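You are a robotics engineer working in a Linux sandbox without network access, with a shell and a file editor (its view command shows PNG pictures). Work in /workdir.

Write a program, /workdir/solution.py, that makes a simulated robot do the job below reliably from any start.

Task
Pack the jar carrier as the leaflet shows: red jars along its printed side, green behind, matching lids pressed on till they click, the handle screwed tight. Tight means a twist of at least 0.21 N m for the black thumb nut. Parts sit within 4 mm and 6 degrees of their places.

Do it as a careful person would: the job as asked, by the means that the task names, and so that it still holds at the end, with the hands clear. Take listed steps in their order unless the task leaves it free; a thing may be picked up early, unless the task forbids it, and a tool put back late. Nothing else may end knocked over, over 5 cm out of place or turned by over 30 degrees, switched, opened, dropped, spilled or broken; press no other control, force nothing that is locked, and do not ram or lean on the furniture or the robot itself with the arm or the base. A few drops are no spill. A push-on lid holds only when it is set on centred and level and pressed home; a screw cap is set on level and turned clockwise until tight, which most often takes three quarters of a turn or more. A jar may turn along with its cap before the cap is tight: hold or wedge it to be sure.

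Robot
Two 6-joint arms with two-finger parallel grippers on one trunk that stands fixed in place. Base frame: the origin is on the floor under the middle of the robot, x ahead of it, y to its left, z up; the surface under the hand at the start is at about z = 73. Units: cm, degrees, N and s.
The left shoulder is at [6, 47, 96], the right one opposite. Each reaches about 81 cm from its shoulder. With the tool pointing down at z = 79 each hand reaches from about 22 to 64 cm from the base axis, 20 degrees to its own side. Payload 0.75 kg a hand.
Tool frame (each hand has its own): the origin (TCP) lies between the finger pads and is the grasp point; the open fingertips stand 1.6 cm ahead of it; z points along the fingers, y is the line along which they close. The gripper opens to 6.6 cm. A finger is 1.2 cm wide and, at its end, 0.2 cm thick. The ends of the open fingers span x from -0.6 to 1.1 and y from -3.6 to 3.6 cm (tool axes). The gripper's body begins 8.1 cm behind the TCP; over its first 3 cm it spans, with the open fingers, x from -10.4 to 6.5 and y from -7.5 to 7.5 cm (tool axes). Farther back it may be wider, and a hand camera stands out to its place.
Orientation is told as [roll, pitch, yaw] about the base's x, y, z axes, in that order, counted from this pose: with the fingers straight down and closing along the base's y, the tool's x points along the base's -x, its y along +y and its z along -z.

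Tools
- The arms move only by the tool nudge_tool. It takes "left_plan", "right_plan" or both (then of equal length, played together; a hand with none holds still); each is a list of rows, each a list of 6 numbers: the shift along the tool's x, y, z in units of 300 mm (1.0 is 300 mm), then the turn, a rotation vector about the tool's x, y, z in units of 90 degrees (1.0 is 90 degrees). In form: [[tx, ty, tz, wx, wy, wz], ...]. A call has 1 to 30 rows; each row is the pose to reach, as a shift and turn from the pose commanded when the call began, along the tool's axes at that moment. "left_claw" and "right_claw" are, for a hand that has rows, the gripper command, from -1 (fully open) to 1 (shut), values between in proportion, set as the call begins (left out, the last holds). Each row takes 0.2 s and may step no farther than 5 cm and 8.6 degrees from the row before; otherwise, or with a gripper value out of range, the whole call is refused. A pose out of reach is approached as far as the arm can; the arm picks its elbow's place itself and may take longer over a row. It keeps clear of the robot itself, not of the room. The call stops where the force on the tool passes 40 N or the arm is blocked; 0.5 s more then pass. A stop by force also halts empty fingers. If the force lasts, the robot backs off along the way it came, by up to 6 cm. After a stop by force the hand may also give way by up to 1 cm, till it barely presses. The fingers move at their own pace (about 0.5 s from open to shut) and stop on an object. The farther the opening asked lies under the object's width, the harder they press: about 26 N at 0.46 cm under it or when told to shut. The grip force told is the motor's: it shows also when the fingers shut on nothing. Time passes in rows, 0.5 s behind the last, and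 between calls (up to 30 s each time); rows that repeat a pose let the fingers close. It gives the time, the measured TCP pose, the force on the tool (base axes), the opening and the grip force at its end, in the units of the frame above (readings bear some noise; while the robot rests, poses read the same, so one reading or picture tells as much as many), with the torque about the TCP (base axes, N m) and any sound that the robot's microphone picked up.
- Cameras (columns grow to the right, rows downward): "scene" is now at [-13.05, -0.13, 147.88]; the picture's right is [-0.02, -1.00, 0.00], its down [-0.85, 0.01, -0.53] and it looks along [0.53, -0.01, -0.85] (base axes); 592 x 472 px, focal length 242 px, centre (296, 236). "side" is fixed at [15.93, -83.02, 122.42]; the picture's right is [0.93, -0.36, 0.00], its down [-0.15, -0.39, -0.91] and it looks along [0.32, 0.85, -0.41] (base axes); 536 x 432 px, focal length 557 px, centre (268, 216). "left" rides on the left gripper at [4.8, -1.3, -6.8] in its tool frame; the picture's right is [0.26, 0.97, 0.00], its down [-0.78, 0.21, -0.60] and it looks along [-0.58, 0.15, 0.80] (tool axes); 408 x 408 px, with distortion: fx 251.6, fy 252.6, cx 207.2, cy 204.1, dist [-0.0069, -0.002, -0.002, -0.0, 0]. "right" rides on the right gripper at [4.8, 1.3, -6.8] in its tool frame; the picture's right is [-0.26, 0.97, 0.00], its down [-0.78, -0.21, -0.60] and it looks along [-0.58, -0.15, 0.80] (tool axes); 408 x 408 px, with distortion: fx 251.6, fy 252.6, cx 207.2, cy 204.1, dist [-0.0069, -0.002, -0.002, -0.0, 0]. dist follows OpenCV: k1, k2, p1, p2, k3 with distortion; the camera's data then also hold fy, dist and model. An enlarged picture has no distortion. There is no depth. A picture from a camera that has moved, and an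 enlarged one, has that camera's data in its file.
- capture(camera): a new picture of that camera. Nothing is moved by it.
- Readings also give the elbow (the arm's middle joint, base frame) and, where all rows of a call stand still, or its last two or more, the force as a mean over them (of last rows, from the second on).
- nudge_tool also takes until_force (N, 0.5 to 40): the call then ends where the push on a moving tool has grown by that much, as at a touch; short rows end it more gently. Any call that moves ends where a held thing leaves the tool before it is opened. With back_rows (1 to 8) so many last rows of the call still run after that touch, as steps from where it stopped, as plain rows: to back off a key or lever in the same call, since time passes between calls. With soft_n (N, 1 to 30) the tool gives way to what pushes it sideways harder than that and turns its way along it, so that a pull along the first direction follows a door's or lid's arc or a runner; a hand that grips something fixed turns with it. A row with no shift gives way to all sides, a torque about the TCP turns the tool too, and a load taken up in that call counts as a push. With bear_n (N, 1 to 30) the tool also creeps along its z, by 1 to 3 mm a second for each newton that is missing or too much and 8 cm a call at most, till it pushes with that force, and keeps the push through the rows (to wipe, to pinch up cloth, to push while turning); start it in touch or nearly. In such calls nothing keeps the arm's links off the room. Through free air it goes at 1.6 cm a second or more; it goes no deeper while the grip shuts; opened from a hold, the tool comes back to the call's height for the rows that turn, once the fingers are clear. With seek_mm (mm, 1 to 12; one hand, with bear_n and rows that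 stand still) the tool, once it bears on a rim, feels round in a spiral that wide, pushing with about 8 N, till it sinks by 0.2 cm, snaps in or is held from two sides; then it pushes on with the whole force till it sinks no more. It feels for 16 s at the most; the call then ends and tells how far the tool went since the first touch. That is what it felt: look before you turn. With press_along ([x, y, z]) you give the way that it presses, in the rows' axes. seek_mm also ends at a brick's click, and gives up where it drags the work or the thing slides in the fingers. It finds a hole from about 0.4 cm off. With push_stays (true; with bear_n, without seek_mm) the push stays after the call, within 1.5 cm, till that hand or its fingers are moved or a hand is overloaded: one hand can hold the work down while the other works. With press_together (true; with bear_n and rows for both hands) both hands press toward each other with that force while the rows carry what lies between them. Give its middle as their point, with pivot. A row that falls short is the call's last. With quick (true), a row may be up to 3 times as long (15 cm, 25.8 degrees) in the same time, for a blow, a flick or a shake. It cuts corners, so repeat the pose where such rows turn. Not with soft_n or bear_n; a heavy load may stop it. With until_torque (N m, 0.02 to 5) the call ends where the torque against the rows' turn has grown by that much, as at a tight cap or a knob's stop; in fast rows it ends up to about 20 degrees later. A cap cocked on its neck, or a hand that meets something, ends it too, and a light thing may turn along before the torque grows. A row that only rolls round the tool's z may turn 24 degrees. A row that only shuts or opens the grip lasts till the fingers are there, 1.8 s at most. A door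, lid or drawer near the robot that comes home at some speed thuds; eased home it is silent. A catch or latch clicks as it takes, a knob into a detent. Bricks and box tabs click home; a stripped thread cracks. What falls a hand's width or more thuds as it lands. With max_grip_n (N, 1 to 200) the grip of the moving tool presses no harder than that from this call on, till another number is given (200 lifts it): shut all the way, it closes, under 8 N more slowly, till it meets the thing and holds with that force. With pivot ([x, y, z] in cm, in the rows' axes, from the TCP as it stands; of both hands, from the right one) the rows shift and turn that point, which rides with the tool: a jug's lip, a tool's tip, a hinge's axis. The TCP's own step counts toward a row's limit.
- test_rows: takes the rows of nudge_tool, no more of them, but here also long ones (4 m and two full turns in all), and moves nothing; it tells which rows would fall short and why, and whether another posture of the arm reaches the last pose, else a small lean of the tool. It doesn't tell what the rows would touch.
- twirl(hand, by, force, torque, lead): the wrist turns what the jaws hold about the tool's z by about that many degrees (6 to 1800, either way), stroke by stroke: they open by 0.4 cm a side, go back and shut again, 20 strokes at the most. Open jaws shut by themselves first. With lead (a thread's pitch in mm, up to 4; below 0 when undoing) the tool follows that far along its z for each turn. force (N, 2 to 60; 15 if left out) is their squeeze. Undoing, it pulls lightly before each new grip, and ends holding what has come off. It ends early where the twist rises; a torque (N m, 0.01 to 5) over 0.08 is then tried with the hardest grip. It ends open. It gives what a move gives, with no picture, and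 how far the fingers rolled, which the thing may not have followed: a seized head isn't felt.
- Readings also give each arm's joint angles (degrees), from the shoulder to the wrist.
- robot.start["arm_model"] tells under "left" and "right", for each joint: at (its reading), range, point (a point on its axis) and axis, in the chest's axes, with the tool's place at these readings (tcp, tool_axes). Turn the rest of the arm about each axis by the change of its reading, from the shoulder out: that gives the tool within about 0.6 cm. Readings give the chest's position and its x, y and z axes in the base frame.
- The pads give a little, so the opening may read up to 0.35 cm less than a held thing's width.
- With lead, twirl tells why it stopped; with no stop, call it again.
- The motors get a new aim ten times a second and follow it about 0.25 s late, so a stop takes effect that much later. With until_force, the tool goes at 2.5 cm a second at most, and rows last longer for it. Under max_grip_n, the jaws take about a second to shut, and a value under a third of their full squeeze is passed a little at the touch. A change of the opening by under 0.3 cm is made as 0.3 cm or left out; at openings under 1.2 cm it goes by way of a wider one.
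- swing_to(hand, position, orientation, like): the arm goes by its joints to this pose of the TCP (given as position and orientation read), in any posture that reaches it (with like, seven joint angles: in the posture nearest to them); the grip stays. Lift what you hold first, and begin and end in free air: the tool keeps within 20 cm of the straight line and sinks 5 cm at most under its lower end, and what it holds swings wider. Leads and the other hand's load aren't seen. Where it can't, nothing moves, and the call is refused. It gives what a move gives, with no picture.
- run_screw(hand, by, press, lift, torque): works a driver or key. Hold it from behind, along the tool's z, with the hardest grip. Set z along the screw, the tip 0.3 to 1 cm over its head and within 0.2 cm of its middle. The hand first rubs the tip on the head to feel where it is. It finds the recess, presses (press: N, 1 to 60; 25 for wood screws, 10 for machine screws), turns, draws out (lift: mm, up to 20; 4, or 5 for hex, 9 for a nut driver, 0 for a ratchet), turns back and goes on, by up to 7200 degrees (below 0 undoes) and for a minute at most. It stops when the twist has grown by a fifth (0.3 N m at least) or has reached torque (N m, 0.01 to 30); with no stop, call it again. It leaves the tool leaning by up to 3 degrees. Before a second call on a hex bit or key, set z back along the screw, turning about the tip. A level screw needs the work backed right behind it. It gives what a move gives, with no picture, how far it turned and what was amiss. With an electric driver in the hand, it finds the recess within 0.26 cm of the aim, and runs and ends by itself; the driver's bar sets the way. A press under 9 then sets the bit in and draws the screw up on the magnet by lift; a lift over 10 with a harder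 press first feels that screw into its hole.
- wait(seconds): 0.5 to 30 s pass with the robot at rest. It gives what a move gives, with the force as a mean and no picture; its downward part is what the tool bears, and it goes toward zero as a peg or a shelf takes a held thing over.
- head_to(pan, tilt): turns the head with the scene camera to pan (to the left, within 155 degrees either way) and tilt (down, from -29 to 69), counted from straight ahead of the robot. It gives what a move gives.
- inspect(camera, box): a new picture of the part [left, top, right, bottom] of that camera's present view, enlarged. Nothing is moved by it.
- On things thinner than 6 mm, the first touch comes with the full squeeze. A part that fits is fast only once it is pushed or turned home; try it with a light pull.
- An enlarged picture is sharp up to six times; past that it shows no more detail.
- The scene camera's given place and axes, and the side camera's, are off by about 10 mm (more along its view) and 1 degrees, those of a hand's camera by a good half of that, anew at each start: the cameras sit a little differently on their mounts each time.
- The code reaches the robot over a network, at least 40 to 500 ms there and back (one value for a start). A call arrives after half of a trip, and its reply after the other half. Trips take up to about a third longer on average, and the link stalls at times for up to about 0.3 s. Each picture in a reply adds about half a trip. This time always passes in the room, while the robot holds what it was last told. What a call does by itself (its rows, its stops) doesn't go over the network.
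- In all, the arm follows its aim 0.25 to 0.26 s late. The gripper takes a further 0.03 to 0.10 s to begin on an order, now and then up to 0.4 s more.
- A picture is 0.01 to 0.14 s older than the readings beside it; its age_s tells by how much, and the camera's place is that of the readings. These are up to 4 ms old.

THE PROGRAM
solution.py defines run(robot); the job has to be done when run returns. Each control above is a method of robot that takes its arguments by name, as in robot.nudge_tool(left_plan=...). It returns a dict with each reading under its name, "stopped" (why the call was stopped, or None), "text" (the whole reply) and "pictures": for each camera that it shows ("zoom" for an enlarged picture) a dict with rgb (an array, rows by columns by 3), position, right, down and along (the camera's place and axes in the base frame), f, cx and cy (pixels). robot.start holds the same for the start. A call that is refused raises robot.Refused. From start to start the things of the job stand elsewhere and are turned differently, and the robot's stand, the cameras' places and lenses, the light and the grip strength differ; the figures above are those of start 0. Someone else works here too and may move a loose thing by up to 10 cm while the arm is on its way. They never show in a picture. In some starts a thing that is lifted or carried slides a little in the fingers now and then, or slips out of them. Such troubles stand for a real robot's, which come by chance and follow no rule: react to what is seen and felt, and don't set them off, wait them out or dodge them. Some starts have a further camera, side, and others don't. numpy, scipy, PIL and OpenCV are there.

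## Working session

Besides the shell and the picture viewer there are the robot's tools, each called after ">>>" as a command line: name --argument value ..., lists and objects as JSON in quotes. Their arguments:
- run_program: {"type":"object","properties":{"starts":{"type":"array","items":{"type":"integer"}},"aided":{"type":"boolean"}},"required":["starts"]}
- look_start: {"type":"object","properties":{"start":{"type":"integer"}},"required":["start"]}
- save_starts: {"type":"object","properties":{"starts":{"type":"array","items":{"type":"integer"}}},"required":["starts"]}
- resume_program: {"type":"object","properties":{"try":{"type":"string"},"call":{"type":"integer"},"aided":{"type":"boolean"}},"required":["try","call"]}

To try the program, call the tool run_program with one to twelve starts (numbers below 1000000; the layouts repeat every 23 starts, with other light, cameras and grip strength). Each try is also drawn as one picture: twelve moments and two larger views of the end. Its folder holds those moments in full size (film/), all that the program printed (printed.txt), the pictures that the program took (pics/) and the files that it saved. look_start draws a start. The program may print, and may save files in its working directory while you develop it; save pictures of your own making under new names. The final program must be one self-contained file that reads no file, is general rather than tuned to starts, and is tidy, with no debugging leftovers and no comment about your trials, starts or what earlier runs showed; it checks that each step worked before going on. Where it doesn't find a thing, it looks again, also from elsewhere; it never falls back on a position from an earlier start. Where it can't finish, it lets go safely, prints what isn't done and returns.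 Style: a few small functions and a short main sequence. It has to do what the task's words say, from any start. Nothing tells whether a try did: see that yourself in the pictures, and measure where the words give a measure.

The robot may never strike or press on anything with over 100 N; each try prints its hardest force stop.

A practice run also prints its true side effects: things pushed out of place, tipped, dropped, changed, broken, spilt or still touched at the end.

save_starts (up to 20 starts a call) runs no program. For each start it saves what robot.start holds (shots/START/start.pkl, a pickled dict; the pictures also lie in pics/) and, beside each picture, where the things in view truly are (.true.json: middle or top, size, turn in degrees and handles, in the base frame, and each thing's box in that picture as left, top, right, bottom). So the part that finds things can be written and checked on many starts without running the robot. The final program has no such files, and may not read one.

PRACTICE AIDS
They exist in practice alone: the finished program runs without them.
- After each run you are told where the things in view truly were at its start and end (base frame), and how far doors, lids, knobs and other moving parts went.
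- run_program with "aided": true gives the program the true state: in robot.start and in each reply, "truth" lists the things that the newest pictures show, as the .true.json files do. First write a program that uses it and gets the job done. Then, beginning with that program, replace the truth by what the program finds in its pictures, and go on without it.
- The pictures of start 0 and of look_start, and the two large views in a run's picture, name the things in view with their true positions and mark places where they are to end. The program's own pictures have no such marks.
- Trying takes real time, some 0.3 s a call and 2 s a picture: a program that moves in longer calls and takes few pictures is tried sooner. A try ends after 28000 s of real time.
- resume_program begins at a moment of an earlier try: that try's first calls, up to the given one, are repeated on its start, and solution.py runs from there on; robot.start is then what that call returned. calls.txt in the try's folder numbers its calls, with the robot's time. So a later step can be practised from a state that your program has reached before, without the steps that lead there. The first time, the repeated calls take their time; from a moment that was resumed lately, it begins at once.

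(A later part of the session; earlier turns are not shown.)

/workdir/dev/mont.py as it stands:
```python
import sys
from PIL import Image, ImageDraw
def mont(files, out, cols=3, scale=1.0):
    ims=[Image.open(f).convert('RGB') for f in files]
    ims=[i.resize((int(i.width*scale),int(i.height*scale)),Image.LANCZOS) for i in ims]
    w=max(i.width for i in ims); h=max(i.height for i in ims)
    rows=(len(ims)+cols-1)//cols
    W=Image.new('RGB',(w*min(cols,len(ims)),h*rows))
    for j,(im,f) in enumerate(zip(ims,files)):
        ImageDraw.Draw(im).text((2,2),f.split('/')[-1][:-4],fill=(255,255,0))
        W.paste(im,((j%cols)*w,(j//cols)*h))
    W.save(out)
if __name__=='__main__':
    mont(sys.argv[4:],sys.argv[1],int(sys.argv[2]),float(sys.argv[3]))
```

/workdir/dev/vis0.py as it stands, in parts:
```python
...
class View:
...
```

View /tmp/a.png

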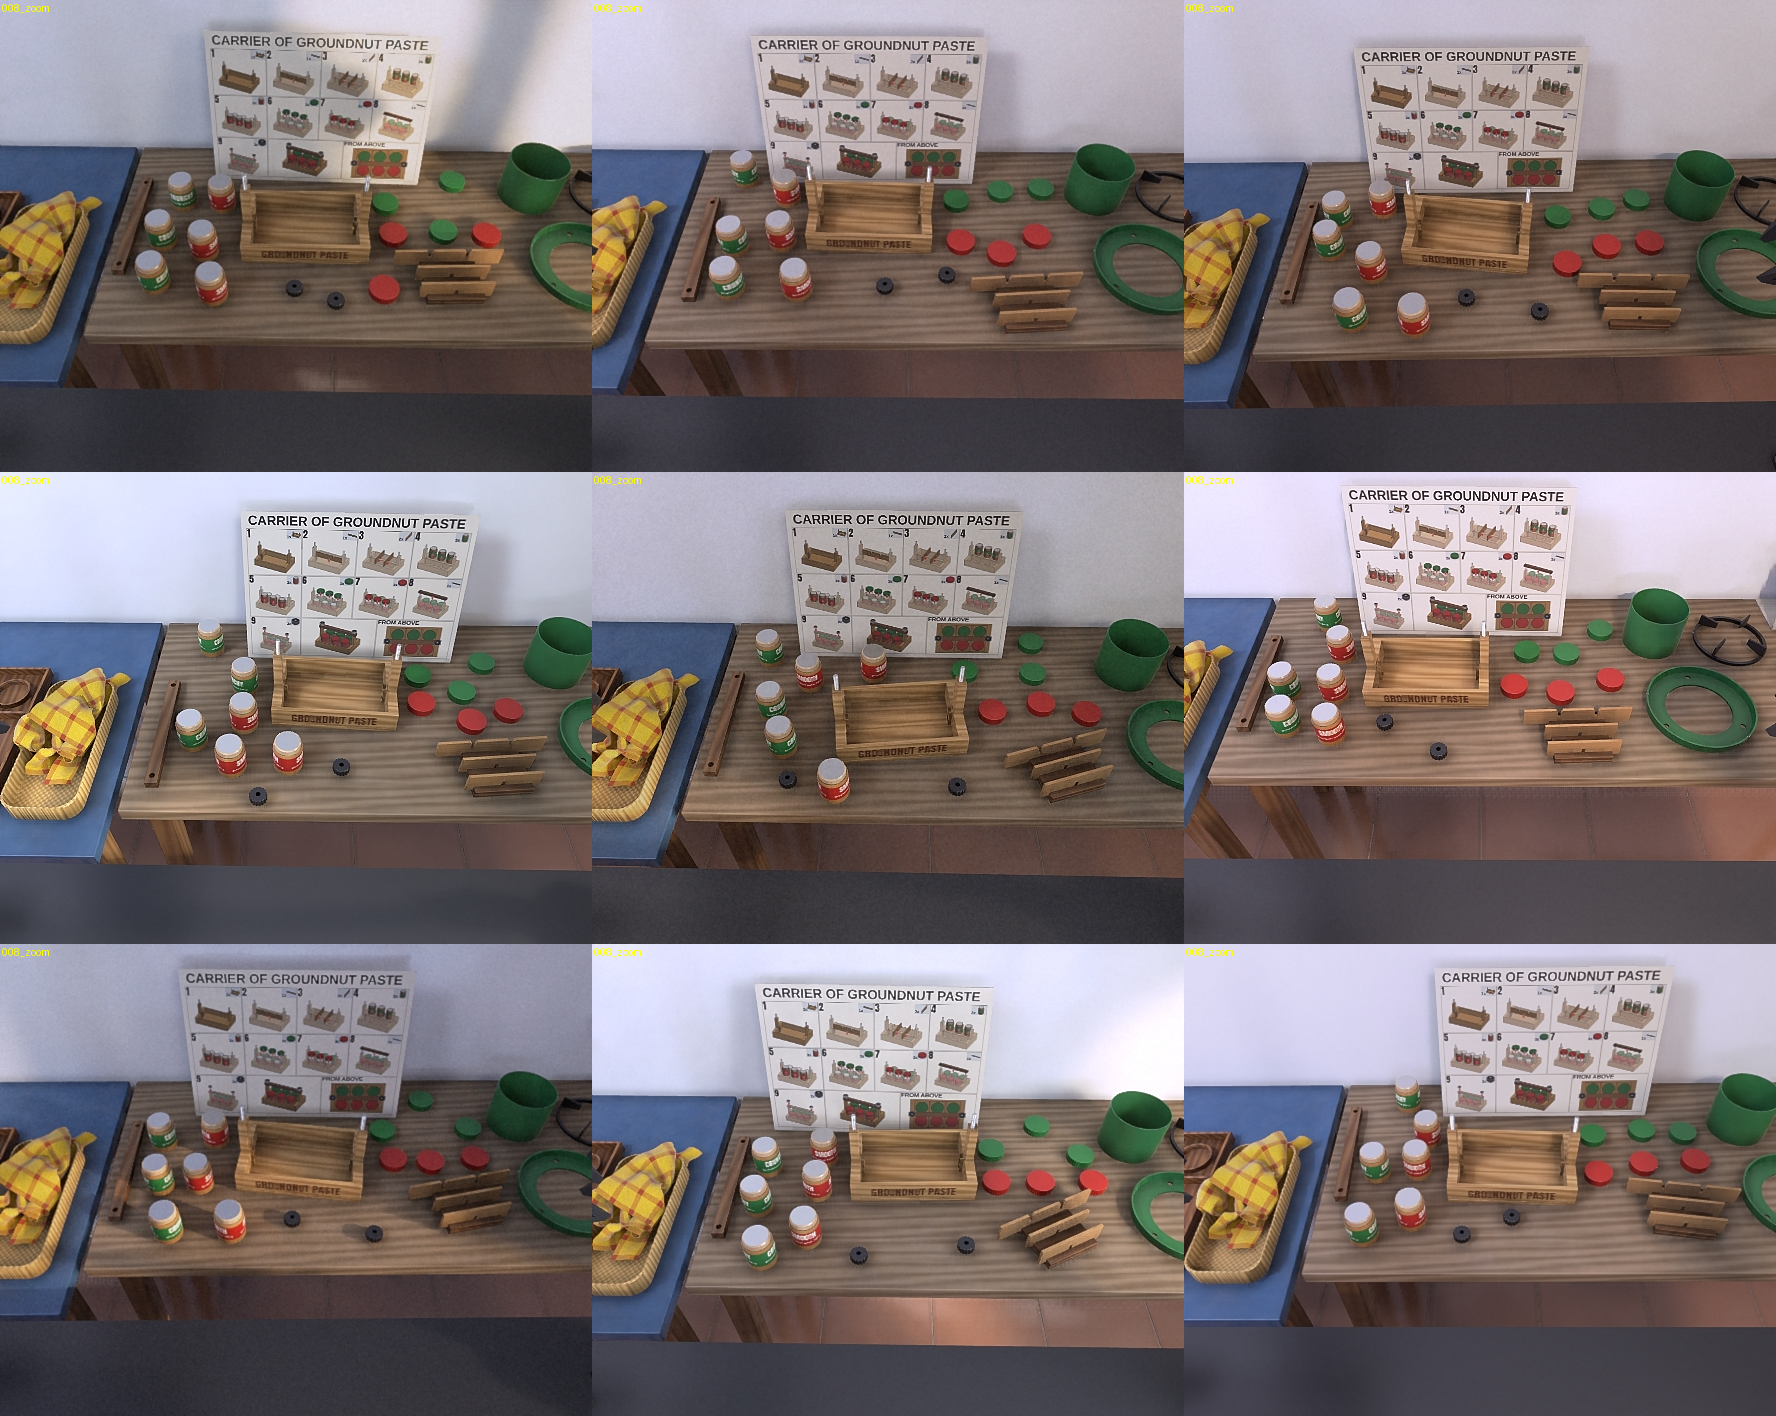

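>>> run_program --starts '[10,11,12,13,14,15,16,17,18,19]' --aided true

```text
start 10: the program ran to its end; ended at 23 s after 19 calls; force stops 0; side effects: none; picture: runs/008_start10/film.png
truly, at the start (base frame, cm): jar carrier middle [54.3, -1.5, 80.5], turned -91.0 degrees; long divider middle [45.0, -28.3, 75.4], turned -91.0 degrees; short divider middle [38.0, -28.1, 75.4], turned -91.0 degrees; short divider middle [41.5, -28.2, 75.4], turned -91.0 degrees; smooth paste jar middle [40.0, 3.4, 76.4], turned -57.0 degrees; smooth paste jar middle [50.4, 16.6, 76.4], turned 114.0 degrees; smooth paste jar middle [60.5, 14.6, 76.4], turned -95.0 degrees; crunchy paste jar middle [39.9, 23.9, 76.4], turned -95.0 degrees; crunchy paste jar middle [50.4, 25.7, 76.4], turned -91.0 degrees; crunchy paste jar middle [63.1, 25.2, 76.4], turned 177.0 degrees; carrier handle middle [53.0, 31.5, 73.8], turned 0.0 degrees; red jar lid middle [55.5, -17.5, 73.7], turned -91.0 degrees; red jar lid middle [51.9, -27.2, 73.7], turned -92.0 degrees; red jar lid middle [51.9, -35.7, 73.7], turned -100.0 degrees; green jar lid middle [62.5, -18.3, 73.7], turned -90.0 degrees; green jar lid middle [60.6, -26.9, 73.7], turned -88.0 degrees
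truly, at the end (base frame, cm): jar carrier middle [54.3, -1.5, 80.5], turned -91.0 degrees; long divider middle [45.0, -28.3, 75.4], turned -91.0 degrees; short divider middle [38.0, -28.1, 75.4], turned -91.0 degrees; short divider middle [41.5, -28.2, 75.4], turned -91.0 degrees; smooth paste jar middle [40.0, 3.4, 76.4], turned -57.0 degrees; smooth paste jar middle [50.4, 16.6, 76.4], turned 114.0 degrees; smooth paste jar middle [60.5, 14.6, 76.4], turned -95.0 degrees; crunchy paste jar middle [39.9, 23.9, 76.4], turned -95.0 degrees; crunchy paste jar middle [50.4, 25.7, 76.4], turned -91.0 degrees; crunchy paste jar middle [63.1, 25.2, 76.4], turned 177.0 degrees; carrier handle middle [53.0, 31.5, 73.8], turned 0.0 degrees; red jar lid middle [55.5, -17.5, 73.7], turned -91.0 degrees; red jar lid middle [51.9, -27.2, 73.7], turned -92.0 degrees; red jar lid middle [51.9, -35.7, 73.7], turned -100.0 degrees; green jar lid middle [62.5, -18.3, 73.7], turned -90.0 degrees; green jar lid middle [60.6, -26.9, 73.7], turned -88.0 degrees

start 11: the program ran to its end; ended at 24 s after 19 calls; force stops 0; side effects: none; picture: runs/008_start11/film.png
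truly, at the start (base frame, cm): jar carrier middle [57.0, 7.7, 80.5], turned -93.0 degrees; long divider middle [43.6, -14.9, 75.4], turned -90.0 degrees; short divider middle [36.6, -14.9, 75.4], turned -90.0 degrees; short divider middle [40.1, -14.9, 75.4], turned -90.0 degrees; smooth paste jar middle [39.7, 17.8, 76.4], turned -79.0 degrees; smooth paste jar middle [53.0, 26.8, 76.4], turned -89.0 degrees; smooth paste jar middle [61.2, 25.3, 76.4], turned -91.0 degrees; crunchy paste jar middle [45.9, 29.8, 76.4], turned -102.0 degrees; crunchy paste jar middle [54.3, 33.7, 76.4], turned -88.0 degrees; crunchy paste jar middle [71.0, 34.7, 76.4], turned -167.0 degrees; carrier handle middle [52.1, 41.0, 73.8], turned 3.0 degrees; red jar lid middle [44.3, 0.2, 73.7], turned -112.0 degrees; red jar lid middle [50.3, -12.3, 73.7], turned -89.0 degrees; red jar lid middle [54.1, -26.2, 73.7], turned 173.0 degrees; green jar lid middle [61.5, -9.7, 73.7], turned -92.0 degrees; green jar lid middle [62.9, -17.1, 73.7], turned -95.0 degrees
truly, at the end (base frame, cm): jar carrier middle [57.0, 7.7, 80.5], turned -93.0 degrees; long divider middle [43.6, -14.9, 75.4], turned -90.0 degrees; short divider middle [36.6, -14.9, 75.4], turned -90.0 degrees; short divider middle [40.1, -14.9, 75.4], turned -90.0 degrees; smooth paste jar middle [39.7, 17.8, 76.4], turned -79.0 degrees; smooth paste jar middle [53.0, 26.8, 76.4], turned -89.0 degrees; smooth paste jar middle [61.2, 25.3, 76.4], turned -91.0 degrees; crunchy paste jar middle [45.9, 29.8, 76.4], turned -102.0 degrees; crunchy paste jar middle [54.3, 33.7, 76.4], turned -88.0 degrees; crunchy paste jar middle [71.0, 34.7, 76.4], turned -167.0 degrees; carrier handle middle [52.1, 41.0, 73.8], turned 3.0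 degrees; red jar lid middle [44.3, 0.2, 73.7], turned -112.0 degrees; red jar lid middle [50.3, -12.3, 73.7], turned -89.0 degrees; red jar lid middle [54.1, -26.2, 73.7], turned 173.0 degrees; green jar lid middle [61.5, -9.7, 73.7], turned -92.0 degrees; green jar lid middle [62.9, -17.1, 73.7], turned -95.0 degrees

start 12: the program ran to its end; ended at 28 s after 19 calls; force stops 0; side effects: none; picture: runs/008_start12/film.png
truly, at the start (base frame, cm): jar carrier middle [51.9, 2.9, 80.5], turned -88.0 degrees; long divider middle [44.0, -22.9, 75.4], turned -107.0 degrees; short divider middle [37.3, -20.9, 75.4], turned -107.0 degrees; short divider middle [40.7, -21.9, 75.4], turned -107.0 degrees; smooth paste jar middle [45.3, 21.0, 76.4], turned -85.0 degrees; smooth paste jar middle [53.1, 19.8, 76.4], turned -80.0 degrees; smooth paste jar middle [61.0, 21.4, 76.4], turned -82.0 degrees; crunchy paste jar middle [38.7, 29.1, 76.4], turned -95.0 degrees; crunchy paste jar middle [49.6, 30.4, 76.4], turned -78.0 degrees; crunchy paste jar middle [68.1, 30.7, 76.4], turned -86.0 degrees; carrier handle middle [54.8, 36.4, 73.8], turned -1.0 degrees; red jar lid middle [55.2, -13.8, 73.7], turned -86.0 degrees; red jar lid middle [51.5, -21.8, 73.7], turned -97.0 degrees; red jar lid middle [53.6, -30.7, 73.7], turned 137.0 degrees; green jar lid middle [64.0, -13.2, 73.7], turned -83.0 degrees; green jar lid middle [64.4, -21.2, 73.7], turned -83.0 degrees
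truly, at the end (base frame, cm): jar carrier middle [51.9, 2.9, 80.5], turned -88.0 degrees; long divider middle [44.0, -22.9, 75.4], turned -107.0 degrees; short divider middle [37.3, -20.9, 75.4], turned -107.0 degrees; short divider middle [40.7, -21.9, 75.4], turned -107.0 degrees; smooth paste jar middle [45.3, 21.0, 76.4], turned -85.0 degrees; smooth paste jar middle [53.1, 19.8, 76.4], turned -80.0 degrees; smooth paste jar middle [61.0, 21.4, 76.4], turned -82.0 degrees; crunchy paste jar middle [38.7, 29.1, 76.4], turned -95.0 degrees; crunchy paste jar middle [49.6, 30.4, 76.4], turned -78.0 degrees; crunchy paste jar middle [68.1, 30.7, 76.4], turned -86.0 degrees; carrier handle middle [54.8, 36.4, 73.8], turned -1.0 degrees; red jar lid middle [55.2, -13.8, 73.7], turned -86.0 degrees; red jar lid middle [51.5, -21.8, 73.7], turned -97.0 degrees; red jar lid middle [53.6, -30.7, 73.7], turned 137.0 degrees; green jar lid middle [64.0, -13.2, 73.7], turned -83.0 degrees; green jar lid middle [64.4, -21.2, 73.7], turned -83.0 degrees

start 13: the program ran to its end; ended at 20 s after 19 calls; force stops 0; side effects: none; picture: runs/008_start13/film.png
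truly, at the start (base frame, cm): jar carrier middle [52.1, 10.4, 80.5], turned -91.0 degrees; long divider middle [44.0, -13.9, 75.4], turned -69.0 degrees; short divider middle [37.5, -16.3, 75.4], turned -69.0 degrees; short divider middle [40.7, -15.1, 75.4], turned -69.0 degrees; smooth paste jar middle [38.7, 20.5, 76.4], turned -67.0 degrees; smooth paste jar middle [49.4, 27.1, 76.4], turned -82.0 degrees; smooth paste jar middle [64.2, 21.8, 76.4], turned -99.0 degrees; crunchy paste jar middle [38.2, 35.3, 76.4], turned -91.0 degrees; crunchy paste jar middle [51.0, 34.7, 76.4], turned -104.0 degrees; crunchy paste jar middle [68.1, 35.6, 76.4], turned -72.0 degrees; carrier handle middle [53.0, 41.5, 73.8], turned 0.0 degrees; red jar lid middle [55.4, -8.3, 73.7], turned -83.0 degrees; red jar lid middle [52.4, -16.7, 73.7], turned -85.0 degrees; red jar lid middle [52.8, -25.4, 73.7], turned -69.0 degrees; green jar lid middle [63.2, -8.1, 73.7], turned -100.0 degrees; green jar lid middle [60.5, -15.8, 73.7], turned -91.0 degrees
truly, at the end (base frame, cm): jar carrier middle [52.1, 10.4, 80.5], turned -91.0 degrees; long divider middle [44.0, -13.9, 75.4], turned -69.0 degrees; short divider middle [37.5, -16.3, 75.4], turned -69.0 degrees; short divider middle [40.7, -15.1, 75.4], turned -69.0 degrees; smooth paste jar middle [38.7, 20.5, 76.4], turned -67.0 degrees; smooth paste jar middle [49.4, 27.1, 76.4], turned -82.0 degrees; smooth paste jar middle [64.2, 21.8, 76.4], turned -99.0 degrees; crunchy paste jar middle [38.2, 35.3, 76.4], turned -91.0 degrees; crunchy paste jar middle [51.0, 34.7, 76.4], turned -104.0 degrees; crunchy paste jar middle [68.1, 35.6, 76.4], turned -72.0 degrees; carrier handle middle [53.0, 41.5, 73.8], turned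 0.0 degrees; red jar lid middle [55.4, -8.3, 73.7], turned -83.0 degrees; red jar lid middle [52.4, -16.7, 73.7], turned -85.0 degrees; red jar lid middle [52.8, -25.4, 73.7], turned -69.0 degrees; green jar lid middle [63.2, -8.1, 73.7], turned -100.0 degrees; green jar lid middle [60.5, -15.8, 73.7], turned -91.0 degrees

start 14: the program ran to its end; ended at 19 s after 19 calls; force stops 0; side effects: none; picture: runs/008_start14/film.png
truly, at the start (base frame, cm): jar carrier middle [57.5, -1.4, 80.5], turned -95.0 degrees; long divider middle [47.9, -25.2, 75.4], turned -94.0 degrees; short divider middle [40.9, -24.7, 75.4], turned -94.0 degrees; short divider middle [44.4, -24.9, 75.4], turned -94.0 degrees; smooth paste jar middle [42.7, 14.8, 76.4], turned -70.0 degrees; smooth paste jar middle [53.9, 17.3, 76.4], turned -93.0 degrees; smooth paste jar middle [64.2, 17.3, 76.4], turned -89.0 degrees; crunchy paste jar middle [36.3, 23.2, 76.4], turned -99.0 degrees; crunchy paste jar middle [45.8, 22.6, 76.4], turned -99.0 degrees; crunchy paste jar middle [60.8, 24.6, 76.4], turned -90.0 degrees; carrier handle middle [54.0, 30.4, 73.8], turned -2.0 degrees; red jar lid middle [55.0, -18.9, 73.7], turned -91.0 degrees; red jar lid middle [54.8, -26.6, 73.7], turned -92.0 degrees; red jar lid middle [55.2, -36.6, 73.7], turned -92.0 degrees; green jar lid middle [62.3, -18.3, 73.7], turned -92.0 degrees; green jar lid middle [62.0, -27.0, 73.7], turned -92.0 degrees
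truly, at the end (base frame, cm): jar carrier middle [57.5, -1.4, 80.5], turned -95.0 degrees; long divider middle [47.9, -25.2, 75.4], turned -94.0 degrees; short divider middle [40.9, -24.7, 75.4], turned -94.0 degrees; short divider middle [44.4, -24.9, 75.4], turned -94.0 degrees; smooth paste jar middle [42.7, 14.8, 76.4], turned -70.0 degrees; smooth paste jar middle [53.9, 17.3, 76.4], turned -93.0 degrees; smooth paste jar middle [64.2, 17.3, 76.4], turned -89.0 degrees; crunchy paste jar middle [36.3, 23.2, 76.4], turned -99.0 degrees; crunchy paste jar middle [45.8, 22.6, 76.4], turned -99.0 degrees; crunchy paste jar middle [60.8, 24.6, 76.4], turned -90.0 degrees; carrier handle middle [54.0, 30.4, 73.8], turned -2.0 degrees; red jar lid middle [55.0, -18.9, 73.7], turned -91.0 degrees; red jar lid middle [54.8, -26.6, 73.7], turned -92.0 degrees; red jar lid middle [55.2, -36.6, 73.7], turned -92.0 degrees; green jar lid middle [62.3, -18.3, 73.7], turned -92.0 degrees; green jar lid middle [62.0, -27.0, 73.7], turned -92.0 degrees

start 15: the program ran to its end; ended at 20 s after 19 calls; force stops 0; side effects: none; picture: runs/008_start15/film.png
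truly, at the start (base frame, cm): jar carrier middle [56.7, 7.8, 80.5], turned -89.0 degrees; long divider middle [43.8, -7.5, 75.4], turned -72.0 degrees; short divider middle [37.1, -9.7, 75.4], turned -72.0 degrees; short divider middle [40.5, -8.6, 75.4], turned -72.0 degrees; smooth paste jar middle [44.3, 25.1, 76.4], turned -115.0 degrees; smooth paste jar middle [54.8, 24.7, 76.4], turned -91.0 degrees; smooth paste jar middle [62.9, 25.2, 76.4], turned -85.0 degrees; crunchy paste jar middle [41.3, 33.7, 76.4], turned -74.0 degrees; crunchy paste jar middle [52.0, 34.1, 76.4], turned -111.0 degrees; crunchy paste jar middle [61.3, 35.8, 76.4], turned -78.0 degrees; carrier handle middle [55.6, 42.0, 73.8], turned 1.0 degrees; red jar lid middle [52.5, -9.7, 73.7], turned -87.0 degrees; red jar lid middle [52.5, -17.4, 73.7], turned -101.0 degrees; red jar lid middle [55.0, -25.9, 73.7], turned -70.0 degrees; green jar lid middle [61.5, -8.4, 73.7], turned -99.0 degrees; green jar lid middle [61.1, -16.2, 73.7], turned -85.0 degrees
truly, at the end (base frame, cm): jar carrier middle [56.7, 7.8, 80.5], turned -89.0 degrees; long divider middle [43.8, -7.5, 75.4], turned -72.0 degrees; short divider middle [37.1, -9.7, 75.4], turned -72.0 degrees; short divider middle [40.5, -8.6, 75.4], turned -72.0 degrees; smooth paste jar middle [44.3, 25.1, 76.4], turned -115.0 degrees; smooth paste jar middle [54.8, 24.7, 76.4], turned -91.0 degrees; smooth paste jar middle [62.9, 25.2, 76.4], turned -85.0 degrees; crunchy paste jar middle [41.3, 33.7, 76.4], turned -74.0 degrees; crunchy paste jar middle [52.0, 34.1, 76.4], turned -111.0 degrees; crunchy paste jar middle [61.3, 35.8, 76.4], turned -78.0 degrees; carrier handle middle [55.6, 42.0, 73.8], turned 1.0 degrees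; red jar lid middle [52.5, -9.7, 73.7], turned -87.0 degrees; red jar lid middle [52.5, -17.4, 73.7], turned -101.0 degrees; red jar lid middle [55.0, -25.9, 73.7], turned -70.0 degrees; green jar lid middle [61.5, -8.4, 73.7], turned -99.0 degrees; green jar lid middle [61.1, -16.2, 73.7], turned -85.0 degrees

start 16: the program ran to its end; ended at 25 s after 19 calls; force stops 0; side effects: none; picture: runs/008_start16/film.png
truly, at the start (base frame, cm): jar carrier middle [50.6, -1.4, 80.5], turned -82.0 degrees; long divider middle [44.3, -25.0, 75.4], turned -108.0 degrees; short divider middle [37.7, -22.8, 75.4], turned -108.0 degrees; short divider middle [41.0, -23.9, 75.4], turned -108.0 degrees; smooth paste jar middle [41.3, 16.9, 76.4], turned -103.0 degrees; smooth paste jar middle [53.7, 15.2, 76.4], turned -86.0 degrees; smooth paste jar middle [63.6, 8.3, 76.4], turned -93.0 degrees; crunchy paste jar middle [42.7, 24.9, 76.4], turned -89.0 degrees; crunchy paste jar middle [50.9, 24.7, 76.4], turned 89.0 degrees; crunchy paste jar middle [58.2, 22.5, 76.4], turned -94.0 degrees; carrier handle middle [53.3, 31.5, 73.8], turned -2.0 degrees; red jar lid middle [53.7, -19.8, 73.7], turned -89.0 degrees; red jar lid middle [54.2, -27.2, 73.7], turned -86.0 degrees; red jar lid middle [55.6, -34.3, 73.7], turned 2.0 degrees; green jar lid middle [61.6, -19.0, 73.7], turned 68.0 degrees; green jar lid middle [63.6, -26.9, 73.7], turned -95.0 degrees
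truly, at the end (base frame, cm): jar carrier middle [50.6, -1.4, 80.5], turned -82.0 degrees; long divider middle [44.3, -25.0, 75.4], turned -108.0 degrees; short divider middle [37.7, -22.8, 75.4], turned -108.0 degrees; short divider middle [41.0, -23.9, 75.4], turned -108.0 degrees; smooth paste jar middle [41.3, 16.9, 76.4], turned -103.0 degrees; smooth paste jar middle [53.7, 15.2, 76.4], turned -86.0 degrees; smooth paste jar middle [63.6, 8.3, 76.4], turned -93.0 degrees; crunchy paste jar middle [42.7, 24.9, 76.4], turned -89.0 degrees; crunchy paste jar middle [50.9, 24.7, 76.4], turned 89.0 degrees; crunchy paste jar middle [58.2, 22.5, 76.4], turned -94.0 degrees; carrier handle middle [53.3, 31.5, 73.8], turned -2.0 degrees; red jar lid middle [53.7, -19.8, 73.7], turned -89.0 degrees; red jar lid middle [54.2, -27.2, 73.7], turned -86.0 degrees; red jar lid middle [55.6, -34.3, 73.7], turned 2.0 degrees; green jar lid middle [61.6, -19.0, 73.7], turned 68.0 degrees; green jar lid middle [63.6, -26.9, 73.7], turned -95.0 degrees

start 17: the program ran to its end; ended at 19 s after 19 calls; force stops 0; side effects: none; picture: runs/008_start17/film.png
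truly, at the start (base frame, cm): jar carrier middle [52.9, -1.9, 80.5], turned -86.0 degrees; long divider middle [48.0, -30.3, 75.4], turned -89.0 degrees; short divider middle [41.0, -30.4, 75.4], turned -89.0 degrees; short divider middle [44.5, -30.3, 75.4], turned -89.0 degrees; smooth paste jar middle [44.1, 14.2, 76.4], turned -88.0 degrees; smooth paste jar middle [51.3, 15.9, 76.4], turned 4.0 degrees; smooth paste jar middle [58.8, 16.4, 76.4], turned -89.0 degrees; crunchy paste jar middle [39.9, 24.1, 76.4], turned -76.0 degrees; crunchy paste jar middle [50.0, 23.8, 76.4], turned -75.0 degrees; crunchy paste jar middle [70.9, 20.5, 76.4], turned -69.0 degrees; carrier handle middle [51.8, 31.4, 73.8], turned 0.0 degrees; red jar lid middle [54.2, -18.4, 73.7], turned -90.0 degrees; red jar lid middle [55.2, -27.0, 73.7], turned -93.0 degrees; red jar lid middle [54.1, -36.6, 73.7], turned -84.0 degrees; green jar lid middle [62.5, -18.3, 73.7], turned -90.0 degrees; green jar lid middle [62.5, -26.6, 73.7], turned -90.0 degrees
truly, at the end (base frame, cm): jar carrier middle [52.9, -1.9, 80.5], turned -86.0 degrees; long divider middle [48.0, -30.3, 75.4], turned -89.0 degrees; short divider middle [41.0, -30.4, 75.4], turned -89.0 degrees; short divider middle [44.5, -30.3, 75.4], turned -89.0 degrees; smooth paste jar middle [44.1, 14.2, 76.4], turned -88.0 degrees; smooth paste jar middle [51.3, 15.9, 76.4], turned 4.0 degrees; smooth paste jar middle [58.8, 16.4, 76.4], turned -89.0 degrees; crunchy paste jar middle [39.9, 24.1, 76.4], turned -76.0 degrees; crunchy paste jar middle [50.0, 23.8, 76.4], turned -75.0 degrees; crunchy paste jar middle [70.9, 20.5, 76.4], turned -69.0 degrees; carrier handle middle [51.8, 31.4, 73.8], turned 0.0 degrees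; red jar lid middle [54.2, -18.4, 73.7], turned -90.0 degrees; red jar lid middle [55.2, -27.0, 73.7], turned -93.0 degrees; red jar lid middle [54.1, -36.6, 73.7], turned -84.0 degrees; green jar lid middle [62.5, -18.3, 73.7], turned -90.0 degrees; green jar lid middle [62.5, -26.6, 73.7], turned -90.0 degrees

start 18: the program ran to its end; ended at 20 s after 19 calls; force stops 0; side effects: none; picture: runs/008_start18/film.png
truly, at the start (base frame, cm): jar carrier middle [55.6, 0.3, 80.5], turned -86.0 degrees; long divider middle [44.9, -30.4, 75.4], turned -107.0 degrees; short divider middle [38.2, -28.3, 75.4], turned -107.0 degrees; short divider middle [41.6, -29.4, 75.4], turned -107.0 degrees; smooth paste jar middle [45.8, 17.1, 76.4], turned 15.0 degrees; smooth paste jar middle [52.9, 16.2, 76.4], turned -90.0 degrees; smooth paste jar middle [60.4, 17.7, 76.4], turned -93.0 degrees; crunchy paste jar middle [38.1, 24.6, 76.4], turned -82.0 degrees; crunchy paste jar middle [51.7, 26.2, 76.4], turned -90.0 degrees; crunchy paste jar middle [62.5, 25.7, 76.4], turned -91.0 degrees; carrier handle middle [53.0, 31.5, 73.8], turned 0.0 degrees; red jar lid middle [54.3, -17.5, 73.7], turned -85.0 degrees; red jar lid middle [53.4, -27.3, 73.7], turned -69.0 degrees; red jar lid middle [52.8, -35.6, 73.7], turned -80.0 degrees; green jar lid middle [64.0, -19.1, 73.7], turned -89.0 degrees; green jar lid middle [62.9, -27.6, 73.7], turned -81.0 degrees
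truly, at the end (base frame, cm): jar carrier middle [55.6, 0.3, 80.5], turned -86.0 degrees; long divider middle [44.9, -30.4, 75.4], turned -107.0 degrees; short divider middle [38.2, -28.3, 75.4], turned -107.0 degrees; short divider middle [41.6, -29.4, 75.4], turned -107.0 degrees; smooth paste jar middle [45.8, 17.1, 76.4], turned 15.0 degrees; smooth paste jar middle [52.9, 16.2, 76.4], turned -90.0 degrees; smooth paste jar middle [60.4, 17.7, 76.4], turned -93.0 degrees; crunchy paste jar middle [38.1, 24.6, 76.4], turned -82.0 degrees; crunchy paste jar middle [51.7, 26.2, 76.4], turned -90.0 degrees; crunchy paste jar middle [62.5, 25.7, 76.4], turned -91.0 degrees; carrier handle middle [53.0, 31.5, 73.8], turned 0.0 degrees; red jar lid middle [54.3, -17.5, 73.7], turned -85.0 degrees; red jar lid middle [53.4, -27.3, 73.7], turned -69.0 degrees; red jar lid middle [52.8, -35.6, 73.7], turned -80.0 degrees; green jar lid middle [64.0, -19.1, 73.7], turned -89.0 degrees; green jar lid middle [62.9, -27.6, 73.7], turned -81.0 degrees

start 19: the program ran to its end; ended at 20 s after 19 calls; force stops 0; side effects: none; picture: runs/008_start19/film.png
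truly, at the start (base frame, cm): jar carrier middle [52.7, -0.4, 80.5], turned -85.0 degrees; long divider middle [43.5, -27.0, 75.4], turned -59.0 degrees; short divider middle [37.6, -30.6, 75.4], turned -59.0 degrees; short divider middle [40.6, -28.8, 75.4], turned -59.0 degrees; smooth paste jar middle [38.9, 8.3, 76.4], turned -80.0 degrees; smooth paste jar middle [43.6, 16.4, 76.4], turned -67.0 degrees; smooth paste jar middle [58.9, 16.8, 76.4], turned -99.0 degrees; crunchy paste jar middle [43.7, 25.2, 76.4], turned -116.0 degrees; crunchy paste jar middle [53.4, 24.5, 76.4], turned -95.0 degrees; crunchy paste jar middle [61.5, 25.9, 76.4], turned -87.0 degrees; carrier handle middle [53.0, 31.5, 73.8], turned 0.0 degrees; red jar lid middle [55.2, -18.6, 73.7], turned -80.0 degrees; red jar lid middle [53.7, -27.0, 73.7], turned -86.0 degrees; red jar lid middle [55.4, -36.8, 73.7], turned -83.0 degrees; green jar lid middle [62.5, -18.3, 73.7], turned -90.0 degrees; green jar lid middle [66.3, -26.5, 73.7], turned -106.0 degrees
truly, at the end (base frame, cm): jar carrier middle [52.7, -0.4, 80.5], turned -85.0 degrees; long divider middle [43.5, -27.0, 75.4], turned -59.0 degrees; short divider middle [37.6, -30.6, 75.4], turned -59.0 degrees; short divider middle [40.6, -28.8, 75.4], turned -59.0 degrees; smooth paste jar middle [38.9, 8.3, 76.4], turned -80.0 degrees; smooth paste jar middle [43.6, 16.4, 76.4], turned -67.0 degrees; smooth paste jar middle [58.9, 16.8, 76.4], turned -99.0 degrees; crunchy paste jar middle [43.7, 25.2, 76.4], turned -116.0 degrees; crunchy paste jar middle [53.4, 24.5, 76.4], turned -95.0 degrees; crunchy paste jar middle [61.5, 25.9, 76.4], turned -87.0 degrees; carrier handle middle [53.0, 31.5, 73.8], turned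 0.0 degrees; red jar lid middle [55.2, -18.6, 73.7], turned -80.0 degrees; red jar lid middle [53.7, -27.0, 73.7], turned -86.0 degrees; red jar lid middle [55.4, -36.8, 73.7], turned -83.0 degrees; green jar lid middle [62.5, -18.3, 73.7], turned -90.0 degrees; green jar lid middle [66.3, -26.5, 73.7], turned -106.0 degrees
```

```bash
cd /workdir; python3 dev/mont.py /tmp/a.png 3 1.0 $(for i in 10 11 12 13 14 15 16 17 18; do ls runs/008_start$i/pics/*zoom.png | tail -1; done); python3 dev/mont.py /tmp/b.png 4 1.0 runs/008_start15/pics/0{09,11,13}_left.png runs/008_start15/pics/0{16,18,20}_right.png runs/008_start15/pics/000_{right,left}.png
```

```text
Traceback (most recent call last):
  File "/workdir/dev/mont.py", line 14, in <module>
    mont(sys.argv[4:],sys.argv[1],int(sys.argv[2]),float(sys.argv[3]))
    ~~~~^^^^^^^^^^^^^^^^^^^^^^^^^^^^^^^^^^^^^^^^^^^^^^^^^^^^^^^^^^^^^^
  File "/workdir/dev/mont.py", line 4, in mont
    ims=[Image.open(f).convert('RGB') for f in files]
         ~~~~~~~~~~^^^
    fp = builtins.open(filename, "rb")
FileNotFoundError: [Errno 2] No such file or directory: 'runs/008_start15/pics/013_left.png'
```

View /tmp/a.png

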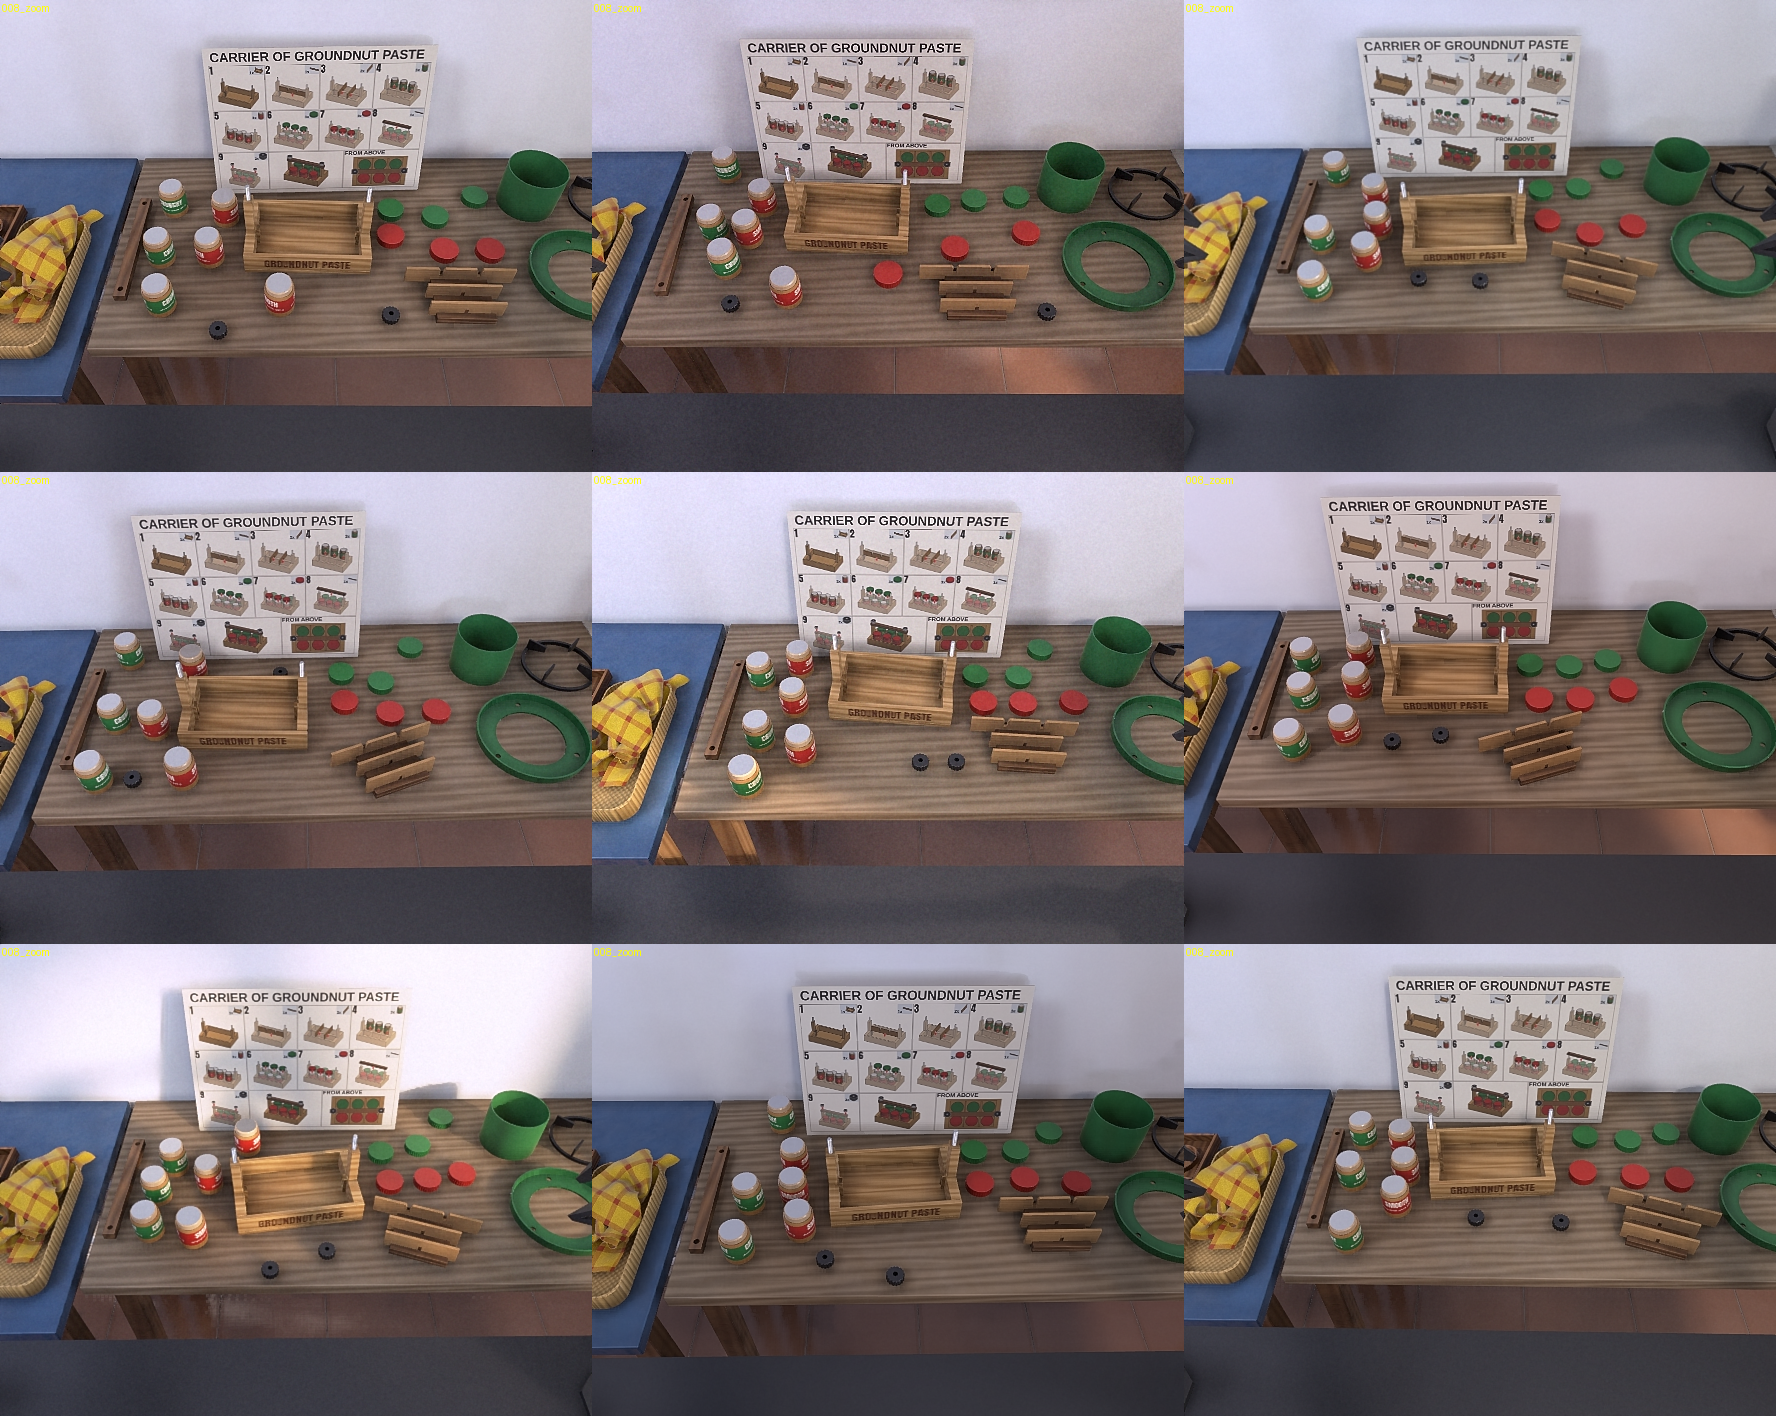

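View /tmp/b.png

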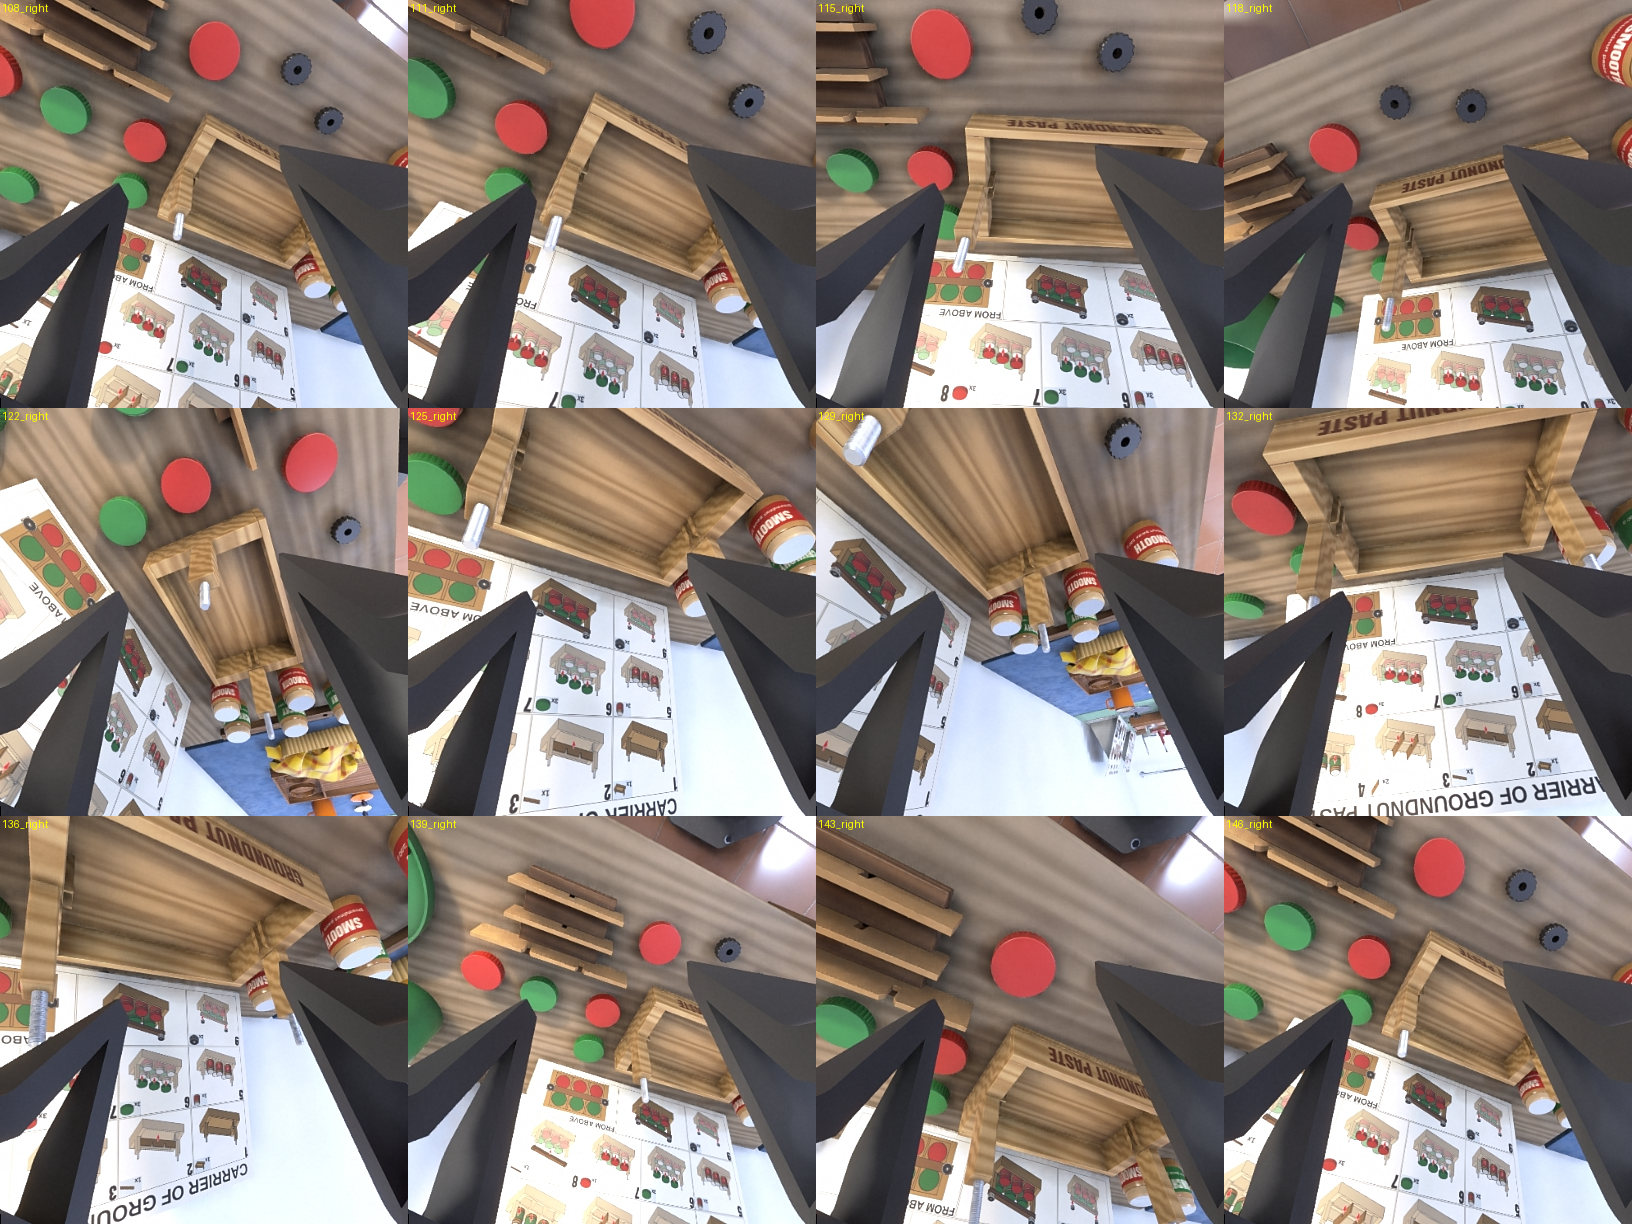

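```bash
cd /workdir; python3 - <<'E'
import pickle,numpy as np,cv2,sys
sys.path.insert(0,'dev')
from vis0 import *
L=pickle.load(open('runs/005_start5/log.pkl','rb'))
ims=[]
for e in L['log']:
    if e['tag']=='finger' and e['cam']=='right':
        v=View(e['pic']); im=(255*(v.rgb/255.)**.5).astype(np.uint8); print(e['read']['right_gripper_width'])
        im=cv2.resize(im,None,fx=2,fy=2,interpolation=cv2.INTER_CUBIC)[200:]
        for k in range(0,408,50):
            cv2.line(im,(2*k,0),(2*k,8),(255,255,0)); cv2.putText(im,str(k),(2*k,20),0,.4,(255,255,0))
            if k>=100: cv2.line(im,(0,2*k-200),(8,2*k-200),(255,255,0)); cv2.putText(im,str(k),(10,2*k-200),0,.4,(255,255,0))
        ims.append(im)
cv2.imwrite('/tmp/a.png',np.vstack([np.hstack(ims[:2]),np.hstack(ims[2:4])])[...,::-1])
E
```

```text
4.99
3.3
1.69
6.6
```

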